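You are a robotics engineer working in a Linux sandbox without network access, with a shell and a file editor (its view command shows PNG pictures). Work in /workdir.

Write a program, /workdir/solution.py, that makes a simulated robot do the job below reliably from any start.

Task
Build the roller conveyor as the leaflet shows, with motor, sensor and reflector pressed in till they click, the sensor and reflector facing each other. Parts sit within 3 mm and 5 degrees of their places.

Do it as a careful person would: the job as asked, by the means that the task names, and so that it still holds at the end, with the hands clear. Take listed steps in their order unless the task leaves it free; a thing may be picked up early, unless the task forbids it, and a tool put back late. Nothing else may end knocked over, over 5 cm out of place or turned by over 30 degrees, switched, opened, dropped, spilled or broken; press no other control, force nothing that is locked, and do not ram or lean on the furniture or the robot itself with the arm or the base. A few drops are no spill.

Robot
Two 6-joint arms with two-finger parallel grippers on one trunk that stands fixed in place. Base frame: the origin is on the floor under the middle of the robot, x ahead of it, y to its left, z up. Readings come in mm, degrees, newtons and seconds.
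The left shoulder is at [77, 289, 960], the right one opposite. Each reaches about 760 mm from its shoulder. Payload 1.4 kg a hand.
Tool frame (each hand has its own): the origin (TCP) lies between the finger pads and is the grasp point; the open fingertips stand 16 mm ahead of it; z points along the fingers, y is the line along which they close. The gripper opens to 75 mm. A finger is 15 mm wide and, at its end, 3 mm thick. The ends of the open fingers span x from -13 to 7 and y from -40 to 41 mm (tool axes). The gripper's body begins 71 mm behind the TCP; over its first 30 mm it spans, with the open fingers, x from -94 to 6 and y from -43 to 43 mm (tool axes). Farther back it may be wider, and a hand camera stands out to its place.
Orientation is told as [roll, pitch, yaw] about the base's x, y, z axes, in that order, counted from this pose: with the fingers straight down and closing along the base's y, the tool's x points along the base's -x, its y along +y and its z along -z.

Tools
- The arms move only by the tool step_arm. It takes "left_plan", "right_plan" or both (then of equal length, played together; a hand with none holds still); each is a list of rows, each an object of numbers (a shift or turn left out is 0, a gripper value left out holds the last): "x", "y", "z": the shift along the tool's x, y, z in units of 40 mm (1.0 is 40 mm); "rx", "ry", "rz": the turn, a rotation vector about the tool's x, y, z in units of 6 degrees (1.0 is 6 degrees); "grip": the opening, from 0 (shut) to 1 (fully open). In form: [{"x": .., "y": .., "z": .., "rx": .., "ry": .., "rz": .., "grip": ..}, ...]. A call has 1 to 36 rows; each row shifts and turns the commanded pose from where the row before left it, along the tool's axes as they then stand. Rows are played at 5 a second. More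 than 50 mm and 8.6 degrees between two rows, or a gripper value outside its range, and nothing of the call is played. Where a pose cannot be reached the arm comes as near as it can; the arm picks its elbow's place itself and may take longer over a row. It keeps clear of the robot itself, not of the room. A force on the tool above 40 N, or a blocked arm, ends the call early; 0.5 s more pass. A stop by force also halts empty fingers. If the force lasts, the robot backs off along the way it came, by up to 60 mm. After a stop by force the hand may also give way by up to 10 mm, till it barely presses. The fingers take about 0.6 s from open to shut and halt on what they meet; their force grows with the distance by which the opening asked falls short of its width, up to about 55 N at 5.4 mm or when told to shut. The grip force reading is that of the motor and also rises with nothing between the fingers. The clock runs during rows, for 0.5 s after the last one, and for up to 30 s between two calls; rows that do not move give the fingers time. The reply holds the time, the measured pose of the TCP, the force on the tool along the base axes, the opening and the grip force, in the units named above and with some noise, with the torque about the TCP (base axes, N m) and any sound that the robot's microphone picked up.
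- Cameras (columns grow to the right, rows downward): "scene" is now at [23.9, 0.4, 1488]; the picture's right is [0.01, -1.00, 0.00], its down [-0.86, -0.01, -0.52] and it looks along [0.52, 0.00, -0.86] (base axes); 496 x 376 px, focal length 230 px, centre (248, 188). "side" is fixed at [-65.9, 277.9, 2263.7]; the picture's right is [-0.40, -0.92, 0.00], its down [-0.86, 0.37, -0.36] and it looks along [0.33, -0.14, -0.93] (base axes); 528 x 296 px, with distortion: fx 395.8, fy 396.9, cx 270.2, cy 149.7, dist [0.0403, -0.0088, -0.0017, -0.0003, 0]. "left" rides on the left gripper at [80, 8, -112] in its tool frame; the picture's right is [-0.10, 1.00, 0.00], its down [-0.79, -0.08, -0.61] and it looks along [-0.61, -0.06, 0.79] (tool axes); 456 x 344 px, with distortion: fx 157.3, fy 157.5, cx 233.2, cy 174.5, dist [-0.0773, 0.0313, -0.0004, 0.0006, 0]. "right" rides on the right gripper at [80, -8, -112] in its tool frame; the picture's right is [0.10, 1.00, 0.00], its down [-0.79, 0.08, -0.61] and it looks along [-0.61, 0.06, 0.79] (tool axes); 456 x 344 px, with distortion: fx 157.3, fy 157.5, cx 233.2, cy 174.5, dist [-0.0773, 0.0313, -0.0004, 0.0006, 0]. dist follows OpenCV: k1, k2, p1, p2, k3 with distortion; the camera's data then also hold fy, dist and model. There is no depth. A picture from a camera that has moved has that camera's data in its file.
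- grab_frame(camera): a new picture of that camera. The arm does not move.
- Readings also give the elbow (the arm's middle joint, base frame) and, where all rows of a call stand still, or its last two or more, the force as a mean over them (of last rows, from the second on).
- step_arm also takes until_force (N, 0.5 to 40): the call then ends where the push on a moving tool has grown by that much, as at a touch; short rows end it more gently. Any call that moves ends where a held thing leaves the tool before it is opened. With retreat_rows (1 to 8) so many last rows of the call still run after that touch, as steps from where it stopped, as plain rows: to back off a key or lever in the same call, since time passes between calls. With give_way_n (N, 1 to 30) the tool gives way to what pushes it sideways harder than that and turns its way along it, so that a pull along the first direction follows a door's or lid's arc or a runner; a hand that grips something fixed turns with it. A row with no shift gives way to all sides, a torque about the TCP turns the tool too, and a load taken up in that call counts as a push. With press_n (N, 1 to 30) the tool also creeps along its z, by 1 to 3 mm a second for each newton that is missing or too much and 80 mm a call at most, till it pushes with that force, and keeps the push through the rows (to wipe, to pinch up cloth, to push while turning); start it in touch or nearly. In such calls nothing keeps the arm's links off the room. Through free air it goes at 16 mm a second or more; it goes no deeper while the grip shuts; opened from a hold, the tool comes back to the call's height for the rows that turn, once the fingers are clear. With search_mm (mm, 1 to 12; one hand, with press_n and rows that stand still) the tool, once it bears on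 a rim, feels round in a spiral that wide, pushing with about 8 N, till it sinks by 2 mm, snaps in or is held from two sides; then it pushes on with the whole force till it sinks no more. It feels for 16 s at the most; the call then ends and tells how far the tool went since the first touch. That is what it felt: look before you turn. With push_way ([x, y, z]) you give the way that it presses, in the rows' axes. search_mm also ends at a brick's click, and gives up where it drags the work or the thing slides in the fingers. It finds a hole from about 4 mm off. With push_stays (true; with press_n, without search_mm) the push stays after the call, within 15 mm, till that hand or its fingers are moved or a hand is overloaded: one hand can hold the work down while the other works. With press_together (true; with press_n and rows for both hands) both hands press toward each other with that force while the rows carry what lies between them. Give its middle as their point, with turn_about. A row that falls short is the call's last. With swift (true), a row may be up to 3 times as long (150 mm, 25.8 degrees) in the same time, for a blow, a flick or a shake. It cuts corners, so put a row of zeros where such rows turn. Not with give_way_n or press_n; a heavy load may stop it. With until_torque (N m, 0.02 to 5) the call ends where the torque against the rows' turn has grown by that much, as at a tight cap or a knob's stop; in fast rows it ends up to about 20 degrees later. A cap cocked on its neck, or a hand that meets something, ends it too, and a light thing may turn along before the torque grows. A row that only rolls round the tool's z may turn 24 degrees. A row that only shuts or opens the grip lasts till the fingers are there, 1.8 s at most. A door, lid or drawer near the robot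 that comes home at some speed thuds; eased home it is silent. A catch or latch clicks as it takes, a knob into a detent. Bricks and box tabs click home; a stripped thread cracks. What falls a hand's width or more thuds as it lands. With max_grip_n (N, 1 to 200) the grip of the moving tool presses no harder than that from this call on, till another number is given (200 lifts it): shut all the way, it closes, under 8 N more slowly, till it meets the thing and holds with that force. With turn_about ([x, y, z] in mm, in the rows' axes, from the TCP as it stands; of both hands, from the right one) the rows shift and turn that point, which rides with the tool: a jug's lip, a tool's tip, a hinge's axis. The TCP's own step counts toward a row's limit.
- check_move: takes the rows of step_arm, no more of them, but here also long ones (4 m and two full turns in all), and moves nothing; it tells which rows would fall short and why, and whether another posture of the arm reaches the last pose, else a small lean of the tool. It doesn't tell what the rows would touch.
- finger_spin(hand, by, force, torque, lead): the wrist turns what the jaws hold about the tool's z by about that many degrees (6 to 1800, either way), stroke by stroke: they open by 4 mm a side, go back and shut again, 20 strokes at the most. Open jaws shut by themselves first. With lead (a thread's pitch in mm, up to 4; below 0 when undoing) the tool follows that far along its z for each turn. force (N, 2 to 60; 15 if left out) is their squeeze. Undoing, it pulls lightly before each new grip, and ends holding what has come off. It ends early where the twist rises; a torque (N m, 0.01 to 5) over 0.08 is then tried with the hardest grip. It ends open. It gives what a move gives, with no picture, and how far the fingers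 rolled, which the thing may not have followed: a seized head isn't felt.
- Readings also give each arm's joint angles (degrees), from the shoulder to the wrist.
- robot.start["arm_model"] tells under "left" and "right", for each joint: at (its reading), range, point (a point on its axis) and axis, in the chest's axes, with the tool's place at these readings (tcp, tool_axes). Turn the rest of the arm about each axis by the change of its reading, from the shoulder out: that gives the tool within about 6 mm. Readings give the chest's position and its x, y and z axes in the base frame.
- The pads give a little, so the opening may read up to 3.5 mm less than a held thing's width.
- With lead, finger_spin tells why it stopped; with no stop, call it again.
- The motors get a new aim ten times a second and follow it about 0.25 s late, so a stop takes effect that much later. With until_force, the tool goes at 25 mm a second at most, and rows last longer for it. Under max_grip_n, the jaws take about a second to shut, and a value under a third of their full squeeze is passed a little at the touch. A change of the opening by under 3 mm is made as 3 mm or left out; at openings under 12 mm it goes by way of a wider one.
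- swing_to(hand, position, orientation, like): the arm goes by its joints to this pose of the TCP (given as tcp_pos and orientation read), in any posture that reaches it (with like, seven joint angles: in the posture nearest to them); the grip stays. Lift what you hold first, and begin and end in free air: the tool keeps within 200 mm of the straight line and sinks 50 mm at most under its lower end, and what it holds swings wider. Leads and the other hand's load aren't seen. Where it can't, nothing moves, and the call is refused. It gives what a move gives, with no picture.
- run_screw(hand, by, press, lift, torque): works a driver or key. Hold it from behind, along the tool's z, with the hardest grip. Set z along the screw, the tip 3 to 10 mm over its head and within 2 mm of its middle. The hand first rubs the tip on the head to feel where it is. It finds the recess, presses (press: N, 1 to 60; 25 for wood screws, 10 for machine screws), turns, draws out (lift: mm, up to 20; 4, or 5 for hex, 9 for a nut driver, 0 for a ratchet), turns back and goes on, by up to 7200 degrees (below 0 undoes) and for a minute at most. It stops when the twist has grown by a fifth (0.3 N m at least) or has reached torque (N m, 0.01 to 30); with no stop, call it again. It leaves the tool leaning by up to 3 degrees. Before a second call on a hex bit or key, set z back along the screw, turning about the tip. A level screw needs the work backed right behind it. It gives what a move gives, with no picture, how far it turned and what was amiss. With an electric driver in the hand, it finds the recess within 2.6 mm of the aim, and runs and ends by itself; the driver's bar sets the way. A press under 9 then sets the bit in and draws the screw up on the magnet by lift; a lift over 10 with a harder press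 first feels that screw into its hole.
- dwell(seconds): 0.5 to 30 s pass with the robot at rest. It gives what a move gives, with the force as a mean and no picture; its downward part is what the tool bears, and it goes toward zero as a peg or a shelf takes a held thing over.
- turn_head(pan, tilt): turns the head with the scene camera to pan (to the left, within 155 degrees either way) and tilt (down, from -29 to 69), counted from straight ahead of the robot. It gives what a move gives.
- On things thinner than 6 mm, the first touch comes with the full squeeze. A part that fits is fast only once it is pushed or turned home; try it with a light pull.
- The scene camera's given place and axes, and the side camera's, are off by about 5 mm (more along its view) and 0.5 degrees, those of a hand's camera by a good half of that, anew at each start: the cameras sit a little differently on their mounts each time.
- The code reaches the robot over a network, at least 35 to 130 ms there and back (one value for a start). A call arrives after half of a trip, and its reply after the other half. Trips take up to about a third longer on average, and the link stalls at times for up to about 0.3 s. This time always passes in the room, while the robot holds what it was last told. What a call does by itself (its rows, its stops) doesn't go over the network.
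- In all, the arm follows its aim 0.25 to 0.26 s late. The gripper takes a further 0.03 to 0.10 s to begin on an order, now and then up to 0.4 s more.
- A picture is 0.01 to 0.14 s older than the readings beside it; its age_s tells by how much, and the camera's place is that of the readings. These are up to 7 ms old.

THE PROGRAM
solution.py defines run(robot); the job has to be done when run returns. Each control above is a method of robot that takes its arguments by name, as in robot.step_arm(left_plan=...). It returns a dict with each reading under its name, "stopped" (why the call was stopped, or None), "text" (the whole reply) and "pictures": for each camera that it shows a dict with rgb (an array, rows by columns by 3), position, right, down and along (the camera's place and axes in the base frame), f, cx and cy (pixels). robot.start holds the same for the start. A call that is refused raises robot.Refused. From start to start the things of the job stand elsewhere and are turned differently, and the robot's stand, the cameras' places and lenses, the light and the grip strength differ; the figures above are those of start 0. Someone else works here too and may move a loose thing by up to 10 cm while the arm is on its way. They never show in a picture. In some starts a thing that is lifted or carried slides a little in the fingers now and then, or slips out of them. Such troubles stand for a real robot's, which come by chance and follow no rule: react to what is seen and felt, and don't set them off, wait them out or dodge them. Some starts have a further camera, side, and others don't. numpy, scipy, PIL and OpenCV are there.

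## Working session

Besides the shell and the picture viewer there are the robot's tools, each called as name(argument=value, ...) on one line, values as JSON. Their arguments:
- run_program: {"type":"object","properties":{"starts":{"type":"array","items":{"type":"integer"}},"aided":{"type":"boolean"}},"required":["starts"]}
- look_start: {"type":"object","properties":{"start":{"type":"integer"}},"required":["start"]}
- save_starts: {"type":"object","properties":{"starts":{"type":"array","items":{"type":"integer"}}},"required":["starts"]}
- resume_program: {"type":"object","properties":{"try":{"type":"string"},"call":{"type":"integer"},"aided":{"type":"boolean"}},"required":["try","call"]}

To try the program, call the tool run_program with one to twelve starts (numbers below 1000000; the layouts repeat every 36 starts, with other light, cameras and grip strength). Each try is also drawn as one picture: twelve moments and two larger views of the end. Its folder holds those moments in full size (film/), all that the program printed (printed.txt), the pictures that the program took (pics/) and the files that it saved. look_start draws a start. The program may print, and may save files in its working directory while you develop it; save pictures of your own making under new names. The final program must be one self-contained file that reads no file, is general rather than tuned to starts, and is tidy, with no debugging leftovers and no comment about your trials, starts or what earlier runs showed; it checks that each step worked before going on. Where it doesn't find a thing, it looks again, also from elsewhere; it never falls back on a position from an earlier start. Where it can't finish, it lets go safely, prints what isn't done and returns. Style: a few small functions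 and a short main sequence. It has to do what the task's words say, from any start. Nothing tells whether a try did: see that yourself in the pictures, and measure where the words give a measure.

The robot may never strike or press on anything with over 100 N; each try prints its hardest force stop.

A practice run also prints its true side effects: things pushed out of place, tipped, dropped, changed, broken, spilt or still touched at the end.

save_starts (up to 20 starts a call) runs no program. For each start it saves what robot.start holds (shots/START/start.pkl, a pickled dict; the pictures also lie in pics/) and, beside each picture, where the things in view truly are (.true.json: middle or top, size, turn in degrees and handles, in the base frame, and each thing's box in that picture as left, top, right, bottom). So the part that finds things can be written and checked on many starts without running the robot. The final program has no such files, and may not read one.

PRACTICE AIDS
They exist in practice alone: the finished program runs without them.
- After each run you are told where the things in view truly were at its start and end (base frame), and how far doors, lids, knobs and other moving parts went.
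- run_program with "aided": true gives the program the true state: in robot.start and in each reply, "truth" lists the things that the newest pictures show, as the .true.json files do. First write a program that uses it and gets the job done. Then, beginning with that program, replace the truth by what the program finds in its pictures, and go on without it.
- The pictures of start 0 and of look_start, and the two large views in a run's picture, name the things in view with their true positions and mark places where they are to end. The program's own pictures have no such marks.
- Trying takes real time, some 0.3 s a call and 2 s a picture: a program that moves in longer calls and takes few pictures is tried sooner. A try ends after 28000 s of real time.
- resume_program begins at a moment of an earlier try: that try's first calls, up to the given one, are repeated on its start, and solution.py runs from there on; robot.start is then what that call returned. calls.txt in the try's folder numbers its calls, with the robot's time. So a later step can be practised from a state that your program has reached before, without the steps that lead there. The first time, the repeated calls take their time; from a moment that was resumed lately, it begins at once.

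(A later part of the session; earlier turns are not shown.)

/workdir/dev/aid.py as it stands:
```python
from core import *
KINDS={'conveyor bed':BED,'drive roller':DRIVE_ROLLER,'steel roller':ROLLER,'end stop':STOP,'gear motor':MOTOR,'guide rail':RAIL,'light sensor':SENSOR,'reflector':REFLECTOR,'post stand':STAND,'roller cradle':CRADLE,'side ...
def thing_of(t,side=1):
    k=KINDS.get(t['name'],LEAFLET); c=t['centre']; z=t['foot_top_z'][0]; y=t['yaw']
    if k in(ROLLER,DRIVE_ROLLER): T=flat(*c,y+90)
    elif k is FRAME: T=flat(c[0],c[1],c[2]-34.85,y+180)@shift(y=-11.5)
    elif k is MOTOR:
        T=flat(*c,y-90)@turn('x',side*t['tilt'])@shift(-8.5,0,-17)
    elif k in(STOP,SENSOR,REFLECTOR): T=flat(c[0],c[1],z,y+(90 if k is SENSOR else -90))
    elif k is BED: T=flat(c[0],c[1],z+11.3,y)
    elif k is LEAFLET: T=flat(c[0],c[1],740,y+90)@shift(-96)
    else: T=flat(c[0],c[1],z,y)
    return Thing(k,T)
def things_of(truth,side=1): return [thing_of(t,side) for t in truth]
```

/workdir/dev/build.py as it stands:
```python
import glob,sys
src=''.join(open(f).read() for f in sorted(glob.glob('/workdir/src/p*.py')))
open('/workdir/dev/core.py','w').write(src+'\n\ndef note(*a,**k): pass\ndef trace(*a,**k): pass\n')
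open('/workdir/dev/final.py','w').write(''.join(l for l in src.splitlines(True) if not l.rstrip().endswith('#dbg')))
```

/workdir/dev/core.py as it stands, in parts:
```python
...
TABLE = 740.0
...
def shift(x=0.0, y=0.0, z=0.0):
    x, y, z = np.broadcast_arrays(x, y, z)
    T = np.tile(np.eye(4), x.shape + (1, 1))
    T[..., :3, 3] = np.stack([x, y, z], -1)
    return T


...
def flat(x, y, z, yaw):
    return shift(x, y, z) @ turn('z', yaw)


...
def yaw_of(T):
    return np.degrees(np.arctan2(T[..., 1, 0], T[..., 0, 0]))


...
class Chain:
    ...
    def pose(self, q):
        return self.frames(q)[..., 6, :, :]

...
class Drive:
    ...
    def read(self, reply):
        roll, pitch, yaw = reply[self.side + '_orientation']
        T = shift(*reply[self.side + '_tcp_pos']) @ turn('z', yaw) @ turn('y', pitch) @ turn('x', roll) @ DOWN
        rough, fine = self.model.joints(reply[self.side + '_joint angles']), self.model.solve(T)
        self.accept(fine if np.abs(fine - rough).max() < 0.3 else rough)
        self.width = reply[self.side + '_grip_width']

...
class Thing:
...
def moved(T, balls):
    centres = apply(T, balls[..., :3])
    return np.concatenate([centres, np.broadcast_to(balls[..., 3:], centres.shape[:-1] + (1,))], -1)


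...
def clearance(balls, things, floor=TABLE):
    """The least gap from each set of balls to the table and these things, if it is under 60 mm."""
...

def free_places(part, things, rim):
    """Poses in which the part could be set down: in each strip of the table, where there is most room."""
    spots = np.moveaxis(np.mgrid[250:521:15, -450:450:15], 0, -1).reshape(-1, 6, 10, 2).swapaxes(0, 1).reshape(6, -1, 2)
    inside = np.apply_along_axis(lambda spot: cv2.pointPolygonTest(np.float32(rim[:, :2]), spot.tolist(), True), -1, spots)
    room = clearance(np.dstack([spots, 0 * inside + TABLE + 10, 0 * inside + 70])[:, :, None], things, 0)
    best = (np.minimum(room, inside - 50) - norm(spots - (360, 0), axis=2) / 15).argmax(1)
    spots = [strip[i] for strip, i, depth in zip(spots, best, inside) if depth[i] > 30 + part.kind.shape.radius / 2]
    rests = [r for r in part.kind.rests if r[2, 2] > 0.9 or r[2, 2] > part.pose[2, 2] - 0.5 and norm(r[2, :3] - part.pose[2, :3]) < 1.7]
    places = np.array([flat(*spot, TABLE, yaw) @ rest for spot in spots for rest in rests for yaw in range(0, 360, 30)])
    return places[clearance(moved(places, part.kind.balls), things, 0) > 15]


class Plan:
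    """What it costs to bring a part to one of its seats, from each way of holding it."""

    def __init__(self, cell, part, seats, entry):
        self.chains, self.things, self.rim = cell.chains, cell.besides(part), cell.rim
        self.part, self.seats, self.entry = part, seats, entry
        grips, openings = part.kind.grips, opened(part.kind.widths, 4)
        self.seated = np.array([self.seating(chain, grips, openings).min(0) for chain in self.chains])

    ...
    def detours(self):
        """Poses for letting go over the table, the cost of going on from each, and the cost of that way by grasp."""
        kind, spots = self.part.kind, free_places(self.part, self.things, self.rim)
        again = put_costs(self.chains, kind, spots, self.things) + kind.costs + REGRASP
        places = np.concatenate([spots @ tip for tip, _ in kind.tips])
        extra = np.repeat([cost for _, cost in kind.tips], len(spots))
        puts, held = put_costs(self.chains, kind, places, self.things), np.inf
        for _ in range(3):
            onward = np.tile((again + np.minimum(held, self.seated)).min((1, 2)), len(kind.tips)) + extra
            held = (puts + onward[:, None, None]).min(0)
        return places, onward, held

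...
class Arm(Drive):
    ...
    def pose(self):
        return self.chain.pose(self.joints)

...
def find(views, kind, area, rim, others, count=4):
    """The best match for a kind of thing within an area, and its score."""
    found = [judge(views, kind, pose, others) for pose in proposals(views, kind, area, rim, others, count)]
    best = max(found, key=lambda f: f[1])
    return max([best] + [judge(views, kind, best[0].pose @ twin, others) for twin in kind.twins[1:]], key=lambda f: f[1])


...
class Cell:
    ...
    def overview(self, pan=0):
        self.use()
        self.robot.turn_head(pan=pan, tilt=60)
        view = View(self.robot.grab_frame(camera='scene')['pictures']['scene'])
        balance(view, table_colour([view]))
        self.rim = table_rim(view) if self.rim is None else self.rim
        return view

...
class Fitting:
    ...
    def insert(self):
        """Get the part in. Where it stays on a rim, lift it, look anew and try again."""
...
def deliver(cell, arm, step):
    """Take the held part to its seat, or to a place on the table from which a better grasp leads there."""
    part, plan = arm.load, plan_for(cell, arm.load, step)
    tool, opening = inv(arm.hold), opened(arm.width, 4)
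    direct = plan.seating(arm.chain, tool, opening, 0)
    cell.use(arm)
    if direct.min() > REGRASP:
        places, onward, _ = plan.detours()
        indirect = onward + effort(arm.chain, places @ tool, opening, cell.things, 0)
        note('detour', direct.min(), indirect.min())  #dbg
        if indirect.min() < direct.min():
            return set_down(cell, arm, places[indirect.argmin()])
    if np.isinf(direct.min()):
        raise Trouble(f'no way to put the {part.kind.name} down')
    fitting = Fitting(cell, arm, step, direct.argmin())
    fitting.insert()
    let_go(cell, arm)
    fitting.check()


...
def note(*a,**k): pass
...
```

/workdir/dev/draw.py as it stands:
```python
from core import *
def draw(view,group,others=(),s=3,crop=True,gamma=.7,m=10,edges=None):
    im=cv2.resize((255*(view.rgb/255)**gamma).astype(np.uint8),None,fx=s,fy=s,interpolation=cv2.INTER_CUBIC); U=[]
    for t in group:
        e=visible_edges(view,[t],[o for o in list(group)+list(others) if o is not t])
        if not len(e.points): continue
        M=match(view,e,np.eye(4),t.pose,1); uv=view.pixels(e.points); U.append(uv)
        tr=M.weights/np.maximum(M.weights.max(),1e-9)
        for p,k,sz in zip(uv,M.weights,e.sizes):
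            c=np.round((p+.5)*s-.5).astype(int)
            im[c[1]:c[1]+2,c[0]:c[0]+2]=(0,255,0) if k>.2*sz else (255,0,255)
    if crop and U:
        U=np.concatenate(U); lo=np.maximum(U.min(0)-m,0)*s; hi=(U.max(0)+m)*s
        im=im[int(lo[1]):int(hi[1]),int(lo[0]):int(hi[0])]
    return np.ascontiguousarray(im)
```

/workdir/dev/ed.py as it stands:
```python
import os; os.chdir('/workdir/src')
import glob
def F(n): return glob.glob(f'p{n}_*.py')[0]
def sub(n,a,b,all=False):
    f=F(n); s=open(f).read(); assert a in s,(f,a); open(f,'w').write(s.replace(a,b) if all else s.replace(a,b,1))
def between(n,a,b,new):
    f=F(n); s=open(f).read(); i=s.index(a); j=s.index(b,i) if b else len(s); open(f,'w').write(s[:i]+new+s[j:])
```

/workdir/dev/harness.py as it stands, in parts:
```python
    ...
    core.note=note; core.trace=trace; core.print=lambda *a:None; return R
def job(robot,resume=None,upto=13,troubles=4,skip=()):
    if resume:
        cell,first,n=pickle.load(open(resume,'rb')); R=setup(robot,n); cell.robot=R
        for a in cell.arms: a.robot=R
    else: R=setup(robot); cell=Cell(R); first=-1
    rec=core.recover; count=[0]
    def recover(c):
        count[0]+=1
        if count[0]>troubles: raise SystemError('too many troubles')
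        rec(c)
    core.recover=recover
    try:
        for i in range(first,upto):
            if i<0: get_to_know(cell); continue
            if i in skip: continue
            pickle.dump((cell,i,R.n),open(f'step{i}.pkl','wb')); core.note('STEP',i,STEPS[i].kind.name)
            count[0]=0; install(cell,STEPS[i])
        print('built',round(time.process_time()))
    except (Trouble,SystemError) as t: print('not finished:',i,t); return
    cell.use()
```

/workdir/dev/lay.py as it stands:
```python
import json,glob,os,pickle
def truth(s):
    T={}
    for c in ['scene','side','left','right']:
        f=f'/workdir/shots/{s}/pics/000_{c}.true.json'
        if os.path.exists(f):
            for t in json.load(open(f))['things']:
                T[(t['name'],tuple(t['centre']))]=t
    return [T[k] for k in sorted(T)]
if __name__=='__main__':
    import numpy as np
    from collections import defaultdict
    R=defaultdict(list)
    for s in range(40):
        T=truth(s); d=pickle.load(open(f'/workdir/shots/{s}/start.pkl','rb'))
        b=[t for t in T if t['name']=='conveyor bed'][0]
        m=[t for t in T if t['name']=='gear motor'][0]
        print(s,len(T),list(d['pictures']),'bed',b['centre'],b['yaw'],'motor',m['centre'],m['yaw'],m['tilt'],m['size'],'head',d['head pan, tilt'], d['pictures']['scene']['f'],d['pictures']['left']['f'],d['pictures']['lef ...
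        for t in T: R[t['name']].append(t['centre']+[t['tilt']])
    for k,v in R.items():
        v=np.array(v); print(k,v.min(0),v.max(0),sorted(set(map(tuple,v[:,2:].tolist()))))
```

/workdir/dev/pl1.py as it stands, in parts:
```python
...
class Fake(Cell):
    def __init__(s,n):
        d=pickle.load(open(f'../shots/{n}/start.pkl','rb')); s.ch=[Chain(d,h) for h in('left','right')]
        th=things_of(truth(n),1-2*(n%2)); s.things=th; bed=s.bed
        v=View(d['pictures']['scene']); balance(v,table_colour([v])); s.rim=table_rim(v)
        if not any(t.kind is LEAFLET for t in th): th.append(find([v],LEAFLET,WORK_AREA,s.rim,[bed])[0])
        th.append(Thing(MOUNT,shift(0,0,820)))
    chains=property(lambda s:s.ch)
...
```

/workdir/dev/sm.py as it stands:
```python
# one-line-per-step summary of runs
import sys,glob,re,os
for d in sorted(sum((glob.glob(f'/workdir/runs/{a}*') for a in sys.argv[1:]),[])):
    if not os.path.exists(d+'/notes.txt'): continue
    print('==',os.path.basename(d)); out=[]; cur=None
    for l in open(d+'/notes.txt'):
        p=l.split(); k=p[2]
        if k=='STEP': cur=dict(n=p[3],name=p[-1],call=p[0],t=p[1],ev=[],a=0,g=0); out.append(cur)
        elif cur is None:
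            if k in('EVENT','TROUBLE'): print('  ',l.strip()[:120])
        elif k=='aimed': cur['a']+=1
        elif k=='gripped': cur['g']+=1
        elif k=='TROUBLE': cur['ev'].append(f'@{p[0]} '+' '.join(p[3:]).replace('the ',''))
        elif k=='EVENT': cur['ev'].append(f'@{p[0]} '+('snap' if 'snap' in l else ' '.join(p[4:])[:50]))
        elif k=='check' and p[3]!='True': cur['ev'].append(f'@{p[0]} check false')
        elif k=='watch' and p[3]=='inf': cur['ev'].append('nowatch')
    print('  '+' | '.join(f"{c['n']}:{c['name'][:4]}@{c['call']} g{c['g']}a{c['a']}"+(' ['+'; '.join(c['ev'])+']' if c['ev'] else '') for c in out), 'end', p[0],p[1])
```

View /workdir/view/a.png

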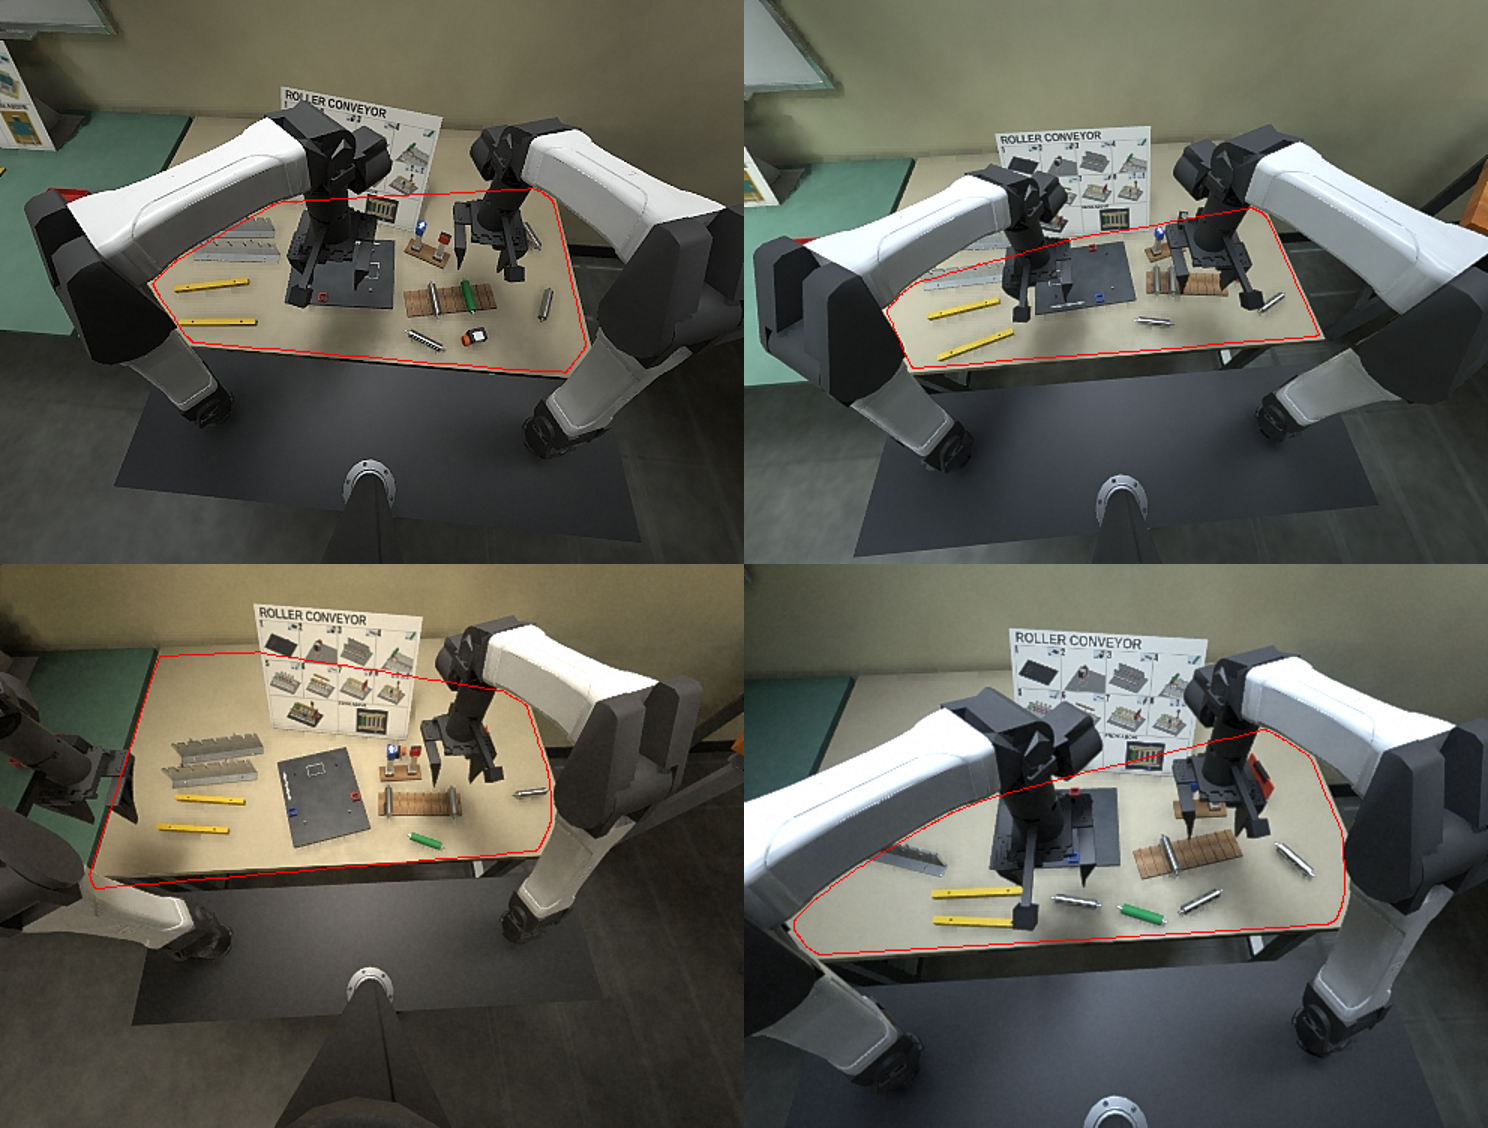

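```bash
cd /workdir/dev; python - <<'E'
from ed import *
between(4,"def free_places","class Plan",'''def free_places(part, things, rim):
    """Poses in which the part could be set down: in each strip of the table, where there is most room."""
    spots = np.moveaxis(np.mgrid[250:521:15, -450:450:15], 0, -1).reshape(-1, 6, 10, 2).swapaxes(0, 1).reshape(6, -1, 2)
    inside = np.apply_along_axis(lambda spot: cv2.pointPolygonTest(np.float32(rim[:, :2]), spot.tolist(), True), -1, spots)
    room = clearance(np.dstack([spots, 0 * inside + TABLE + 10, 0 * inside + 30])[:, :, None], things, 0)
    worth = np.where(inside > 35 + part.kind.shape.radius * 0.7, room + np.minimum(inside, 100) / 5, -np.inf)
    spots = [strip[i] for strip, i, top in zip(spots, (worth - norm(spots - (360, 0), axis=2) / 10).argmax(1), worth.max(1)) if top > 0]
    rests = [r for r in part.kind.rests if r[2, 2] > 0.9 or r[2, 2] > part.pose[2, 2] - 0.5 and norm(r[2, :3] - part.pose[2, :3]) < 1.7]
    places = np.reshape([flat(*spot, TABLE, yaw) @ rest for spot in spots for rest in rests for yaw in range(0, 360, 30)], (-1, 4, 4))
    return places[clearance(moved(places, part.kind.balls), things, 0) > 12]


''')
sub(4,"held = (puts + onward[:, None, None]).min(0)","held = (puts + onward[:, None, None]).min(0, initial=np.inf)")
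sub(9,"if indirect.min() < direct.min():","if (indirect < direct.min()).any():")
sub(9,"note('detour', direct.min(), indirect.min())","note('detour', direct.min(), indirect.min(initial=999))")
E
python build.py; export OMP_NUM_THREADS=1 OPENBLAS_NUM_THREADS=1; (timeout 560 python pl1.py $(seq 0 17) > /tmp/a.txt 2>&1 &  timeout 560 python pl1.py $(seq 18 35) > /tmp/b.txt 2>&1; wait); cat /tmp/a.txt /tmp/b.txt
```

```text
0 [445.  -1.] -85 208 R15^15L0 L1 L4^10 R1 R1 R1 R4 R5 L2 L1 R0 R1 R3 25s
1 [348.  99.] 172 202 INF L0 INF R4 R1 R1 R1 R15^10R1 L1 L1 INF L8 R8^6 35s
2 [425.  52.] -99 202 R16L10L0 L0 L9R0 R4 L1 R1 R4 R19^32 L2 L1 R1 R1 R3 44s
3 [438.  58.] -89 202 L18L11R2 L6 L9 INF INF INF INF INF L9 L10 INF INF INF 79s
4 [512. 184.] -95 262 L18L10L0 L2 L5^10 R8L1 L1 L4 R5 R4 L3 L2 R3 R3 R10L1 46s
5 [372.  32.] 168 202 R19^15R0 L0 L4^15 R1 R1 R1 R1 R4 L1 L1 R0 R4 R2 18s
6 [377. 101.] -92 196 INF INF L18^42 INF INF INF R11^18 R10^18 INF L2 R0 R1 INF 30s
7 [468. 194.] -2 256 L10L0 L0 L21R12R3 L1 L1 R2 R14^10L2 R26^45 L1 L1 R15L12 R2 R8L1 29s
8 [431. 117.] 92 190 INF L11^18 L11^15 INF INF INF INF INF INF INF INF INF INF 50s
9 [405. 108.] -82 196 R18R11L2 L0 L2^10 R5^10 L1 R1 R4 R4 L1 L17^30 R0 R0 R2 28s
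10 [403. 130.] -9 190 R13R8 L2 L0 R4 R1 L1 R5 R8L1 L1 L1 R7^18 R1 L4 37s
11 [432. 131.] -175 208 R12L0 L1 L1 R6 R1 R1 R1 R1 L1 L1 R0 R8L1 R2 23s
12 [489.  67.] -85 244 INF INF INF INF INF INF INF INF INF INF INF INF INF 74s
18 [446.  79.] -89 202 R17^15L0 L0 L2 L1 R1 L1 R4 R9^18 L2 L1 R0 R1 R3 29s
19 [458. 191.] -95 202 INF INF L2 L5 L2 L2 R2 R5 INF L1 R1 L5 INF 22s
20 [394.  43.] -96 190 R20L10L0 L0 L1 R7^18 R1 R1 R4 R4 L1 L2 R0 R1 R2 31s
21 [459. 127.] -169 250 R22L0 L0 L5^20 R4 L1 R1 R4 R4^15 L1 L1 R1 L3 R2^6 19s
22 [424.  65.] -86 202 L13L0 L0 L0 R4 L1 R1 R5^10 R5 L1 L1 R0 R0 R1 24s
23 [512.  57.] -95 262 R32^32L10L0 L5 L9^30 R4 L1 R1 R5 R17^15 L5 L2 R2 R1 R4 37s
24 [517. 199.] -86 256 L6^10 L1 L1 L1 L1 L6^10 R6 R7 L2 L1 R2 R3 R9L1 11s
25 [457.  45.] -12 250 INF L0 INF INF INF INF INF INF L1 INF INF INF INF 36s
26 [341. 115.] 151 208 L12L0 L1 L4^15 R4 R1 L4 R4 R10R1 L1 L1 R0 R9R2 R2 39s
27 [520. 163.] -91 262 R32^32R10L0 L2 L2^10 L10 L1 L1 R1 R5 L3 L1 R1 R1 R8L2 33s
28 [490.  15.] 177 424 INF L1 L2^10 R2 R1 R4 R5 R8 L3 L1 R1 INF R10^6 8s
29 [418. 132.] -85 202 R11L0 L0 L2 R5 L1 L1 R1 R4 L1 L1 R0 R0 L2 17s
30 [369.  29.] -92 202 INF L1 L1 INF R4^10 L7^10 INF INF L2 L5^15 INF INF INF 25s
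31 [443.  -8.] 157 262 R17R11R0 L3^15 L14^42 R1 R1 R5 R6^15 INF L2 L1 R2 R7^6 R2 24s
32 [431. 158.] -86 202 L14L3 INF INF L2 R1 L4 R4 R8^10 L1 L1 R0 R1 R4 24s
33 [406.  57.] 155 208 R17R10L0 L0 L0 R4 R1 R1 R2 R6 L1 L1 R2 R7L0 R2 34s
34 [389.  -1.] 159 202 R0 L0 L0 R4 R1 R1 R1 R4 L1 L1 R0 R8L0 R5 14s
35 [485. -55.] -92 250 INF L7^15 L1 R1 L1 R5 INF INF L5 L2 R8 R5 INF 23s
```

```bash
cd /workdir/dev; python - <<'E'
s=open('pl1.py').read()
s=s.replace("th.append(find([v],LEAFLET,WORK_AREA,s.rim,[bed])[0])","th.append(Thing(LEAFLET,shift(max(bed.pose[0,3]+180,600),bed.pose[1,3],740)))")
s=s.replace("        th.append(Thing(MOUNT","        x=min(s.rim[:,0].min(),262); s.rim=np.array([(x,-450,0),(900,-450,0),(900,650,0),(x,650,0)],float)\n        th.append(Thing(MOUNT")
open('pl1.py','w').write(s)
E
export OMP_NUM_THREADS=1 OPENBLAS_NUM_THREADS=1; (timeout 560 python pl1.py 1 3 6 8 12 13 14 15 16 17 > /tmp/a.txt 2>&1 &  timeout 560 python pl1.py 19 25 28 30 31 32 35 > /tmp/b.txt 2>&1; wait); cat /tmp/a.txt /tmp/b.txt; python - <<'E'
from lay import truth
for n in range(36): print(n,[ (t['name'],t['centre'],t['yaw']) for t in truth(n) if 'leaf' in t['name'] or 'instr' in t['name']],end='; ')
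E
```

```text
1 [348.  99.] 172 202 R20L11L0 L0 L10R1 R4 R1 R1 R1 R15^10R1 L1 L1 R0 L4 R2 46s
3 [438.  58.] -89 202 R11L0 L0 L10^25 R5 L1 R1 R1 R1 L1 L1 R1 R1 R3 20s
6 [377. 101.] -92 196 R13^15L1 L0 L1 L1 R1 R3 R4 L5^10 L1 L2 R0 R1 R2 20s
8 [431. 117.] 92 190 R11^15 L1 L0 R4 L1 R1 R1 L5 L1 L1 R7L0 R7L0 R8L0 20s
12 [489.  67.] -85 244 R23L10L0 L1 L4^20 R4 L1 R1 R5 R5 L3 L1 R0 R1 R5 30s
13 [274. 180.] -93 196 L16L10L0 L0 L7L0 R3 R1 R4^10 R8L1 R14L1 L1 L1 R0 R1 R1 70s
14 [515.  98.] -92 250 R21^30L0 L2 L4 L1 L1 L1 R1 R4 L4 L1 R1 R1 R10L2 23s
15 [494. -32.] 98 256 R17R10R0 L1 L2 R18^32 R1 R1 R4 R4 R1 L4 R1 R8L1 R2 42s
16 [385.  33.] 178 208 R15R1 L0 L7L0 R3 R1 R1 R1 R5 L1 L1 R4^18 R6 R2 24s
17 [454. 113.] -167 220 R31^18R10L0 L1 L3^10 L1 R1 R4 L5 R15^32 L1 L1 R0 L3 R2 41s
19 [458. 191.] -95 202 R19^10L10L1 L1 L2 L5 L1 L1 R1 R4 L1 L1 R1 L1 L3 30s
25 [457.  45.] -12 250 R19R10R0 L0 L2^10 R4 R1 R1 R1 R3 L1 L1 R2 R1 R5 26s
28 [490.  15.] 177 262 L21R13R3 L1 L2^10 R2 R1 R4 R5 R8 L3 L1 R1 R8L0 R9R0 25s
30 [369.  29.] -92 202 L14^10L6 L0 L0 R5^10 R1 R1 R4^10 L8^10 L1 L2 R0 R1 R2 21s
31 [443.  -8.] 157 262 R17R11R0 L3^15 L13^20L0 R1 R1 R5 R6^15 R26^32 L2 L1 R2 R7^6 R2 39s
32 [431. 158.] -86 202 L12L0 L0 L11^25 L1 R1 L4 R4 R8^10 L1 L1 R0 R1 R4 24s
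35 [485. -55.] -92 250 R8^15 L7^15 L1 R1 R1 R4 R7^15 R10^18 R3 L2 R0 R1 R3 16s
0 []; 1 []; 2 []; 3 []; 4 []; 5 []; 6 []; 7 []; 8 []; 9 [('conveyor leaflet', [683.0, 101.0, 873.0], -84.0)]; 10 []; 11 []; 12 []; 13 [('conveyor leaflet', [670.0, 151.0, 873.0], -92.0)]; 14 []; 15 []; 16 []; 17 []; 18 []; 19 []; 20 []; 21 []; 22 [('conveyor leaflet', [707.0, 122.0, 873.0], -80.0)]; 23 []; 24 []; 25 []; 26 []; 27 []; 28 []; 29 [('conveyor leaflet', [699.0, 74.0, 873.0], -84.0)]; 30 []; 31 []; 32 []; 33 []; 34 []; 35 []; 
```

```bash
cd /workdir/dev; python - <<'E'
s=open('harness.py').read()
s=s.replace("def job(","""def measure(cell,R):
    cell.overview(); T=things_of(R.truth); beds=[t for t in T if t.kind is BED]; out=[]
    if not beds: return
    for st in STEPS:
        seat=Thing(st.kind,beds[0].pose@st.seat); C=[(t,r) for t,r in zip(T,R.truth) if t.kind is st.kind]
        if not C: out.append(st.kind.name[-6:]+' ?'); continue
        t,r=min(C,key=lambda c:norm(c[0].middle-seat.middle)); d=(t.middle-seat.middle)@beds[0].pose[:3,:3]
        m=180 if st.kind.half_turn else 360; y=(yaw_of(t.pose)-yaw_of(seat.pose)+m/2)%m-m/2
        out.append(f'{st.kind.name[-6:]} {d[0]:.1f},{d[1]:.1f},{d[2]:.1f} y{y:.0f} t{r.get("tilt")}')
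    core.note('END',' | '.join(out))
def job(""")
s=s.replace("""    except (Trouble,SystemError) as t: print('not finished:',i,t); return
    cell.use()""","""    except (Trouble,SystemError) as t: print('not finished:',i,t); return
    measure(cell,R)""")
s=s.replace("    try:\n        for i in range(first","    try:\n        for i in range(first")
open('harness.py','w').write(s)
s=open('sm.py').read()
s=s.replace("        elif k=='aimed'","        elif k=='END': print('  ',l.strip())\n        elif k=='aimed'")
open('sm.py','w').write(s)
E
cat ../solution.py; cat > ../solution.py <<'E'
import sys; sys.path.insert(0,'/workdir/dev')
def run(robot):
    from harness import job
    job(robot,troubles=3)
E
cp -r ../src /tmp/src_024
```

```text
import sys; sys.path.insert(0,'/workdir/dev')
from harness import job,START
def run(robot): job(robot,troubles=2,skip=range(11) if START in(1,2) else ())
```

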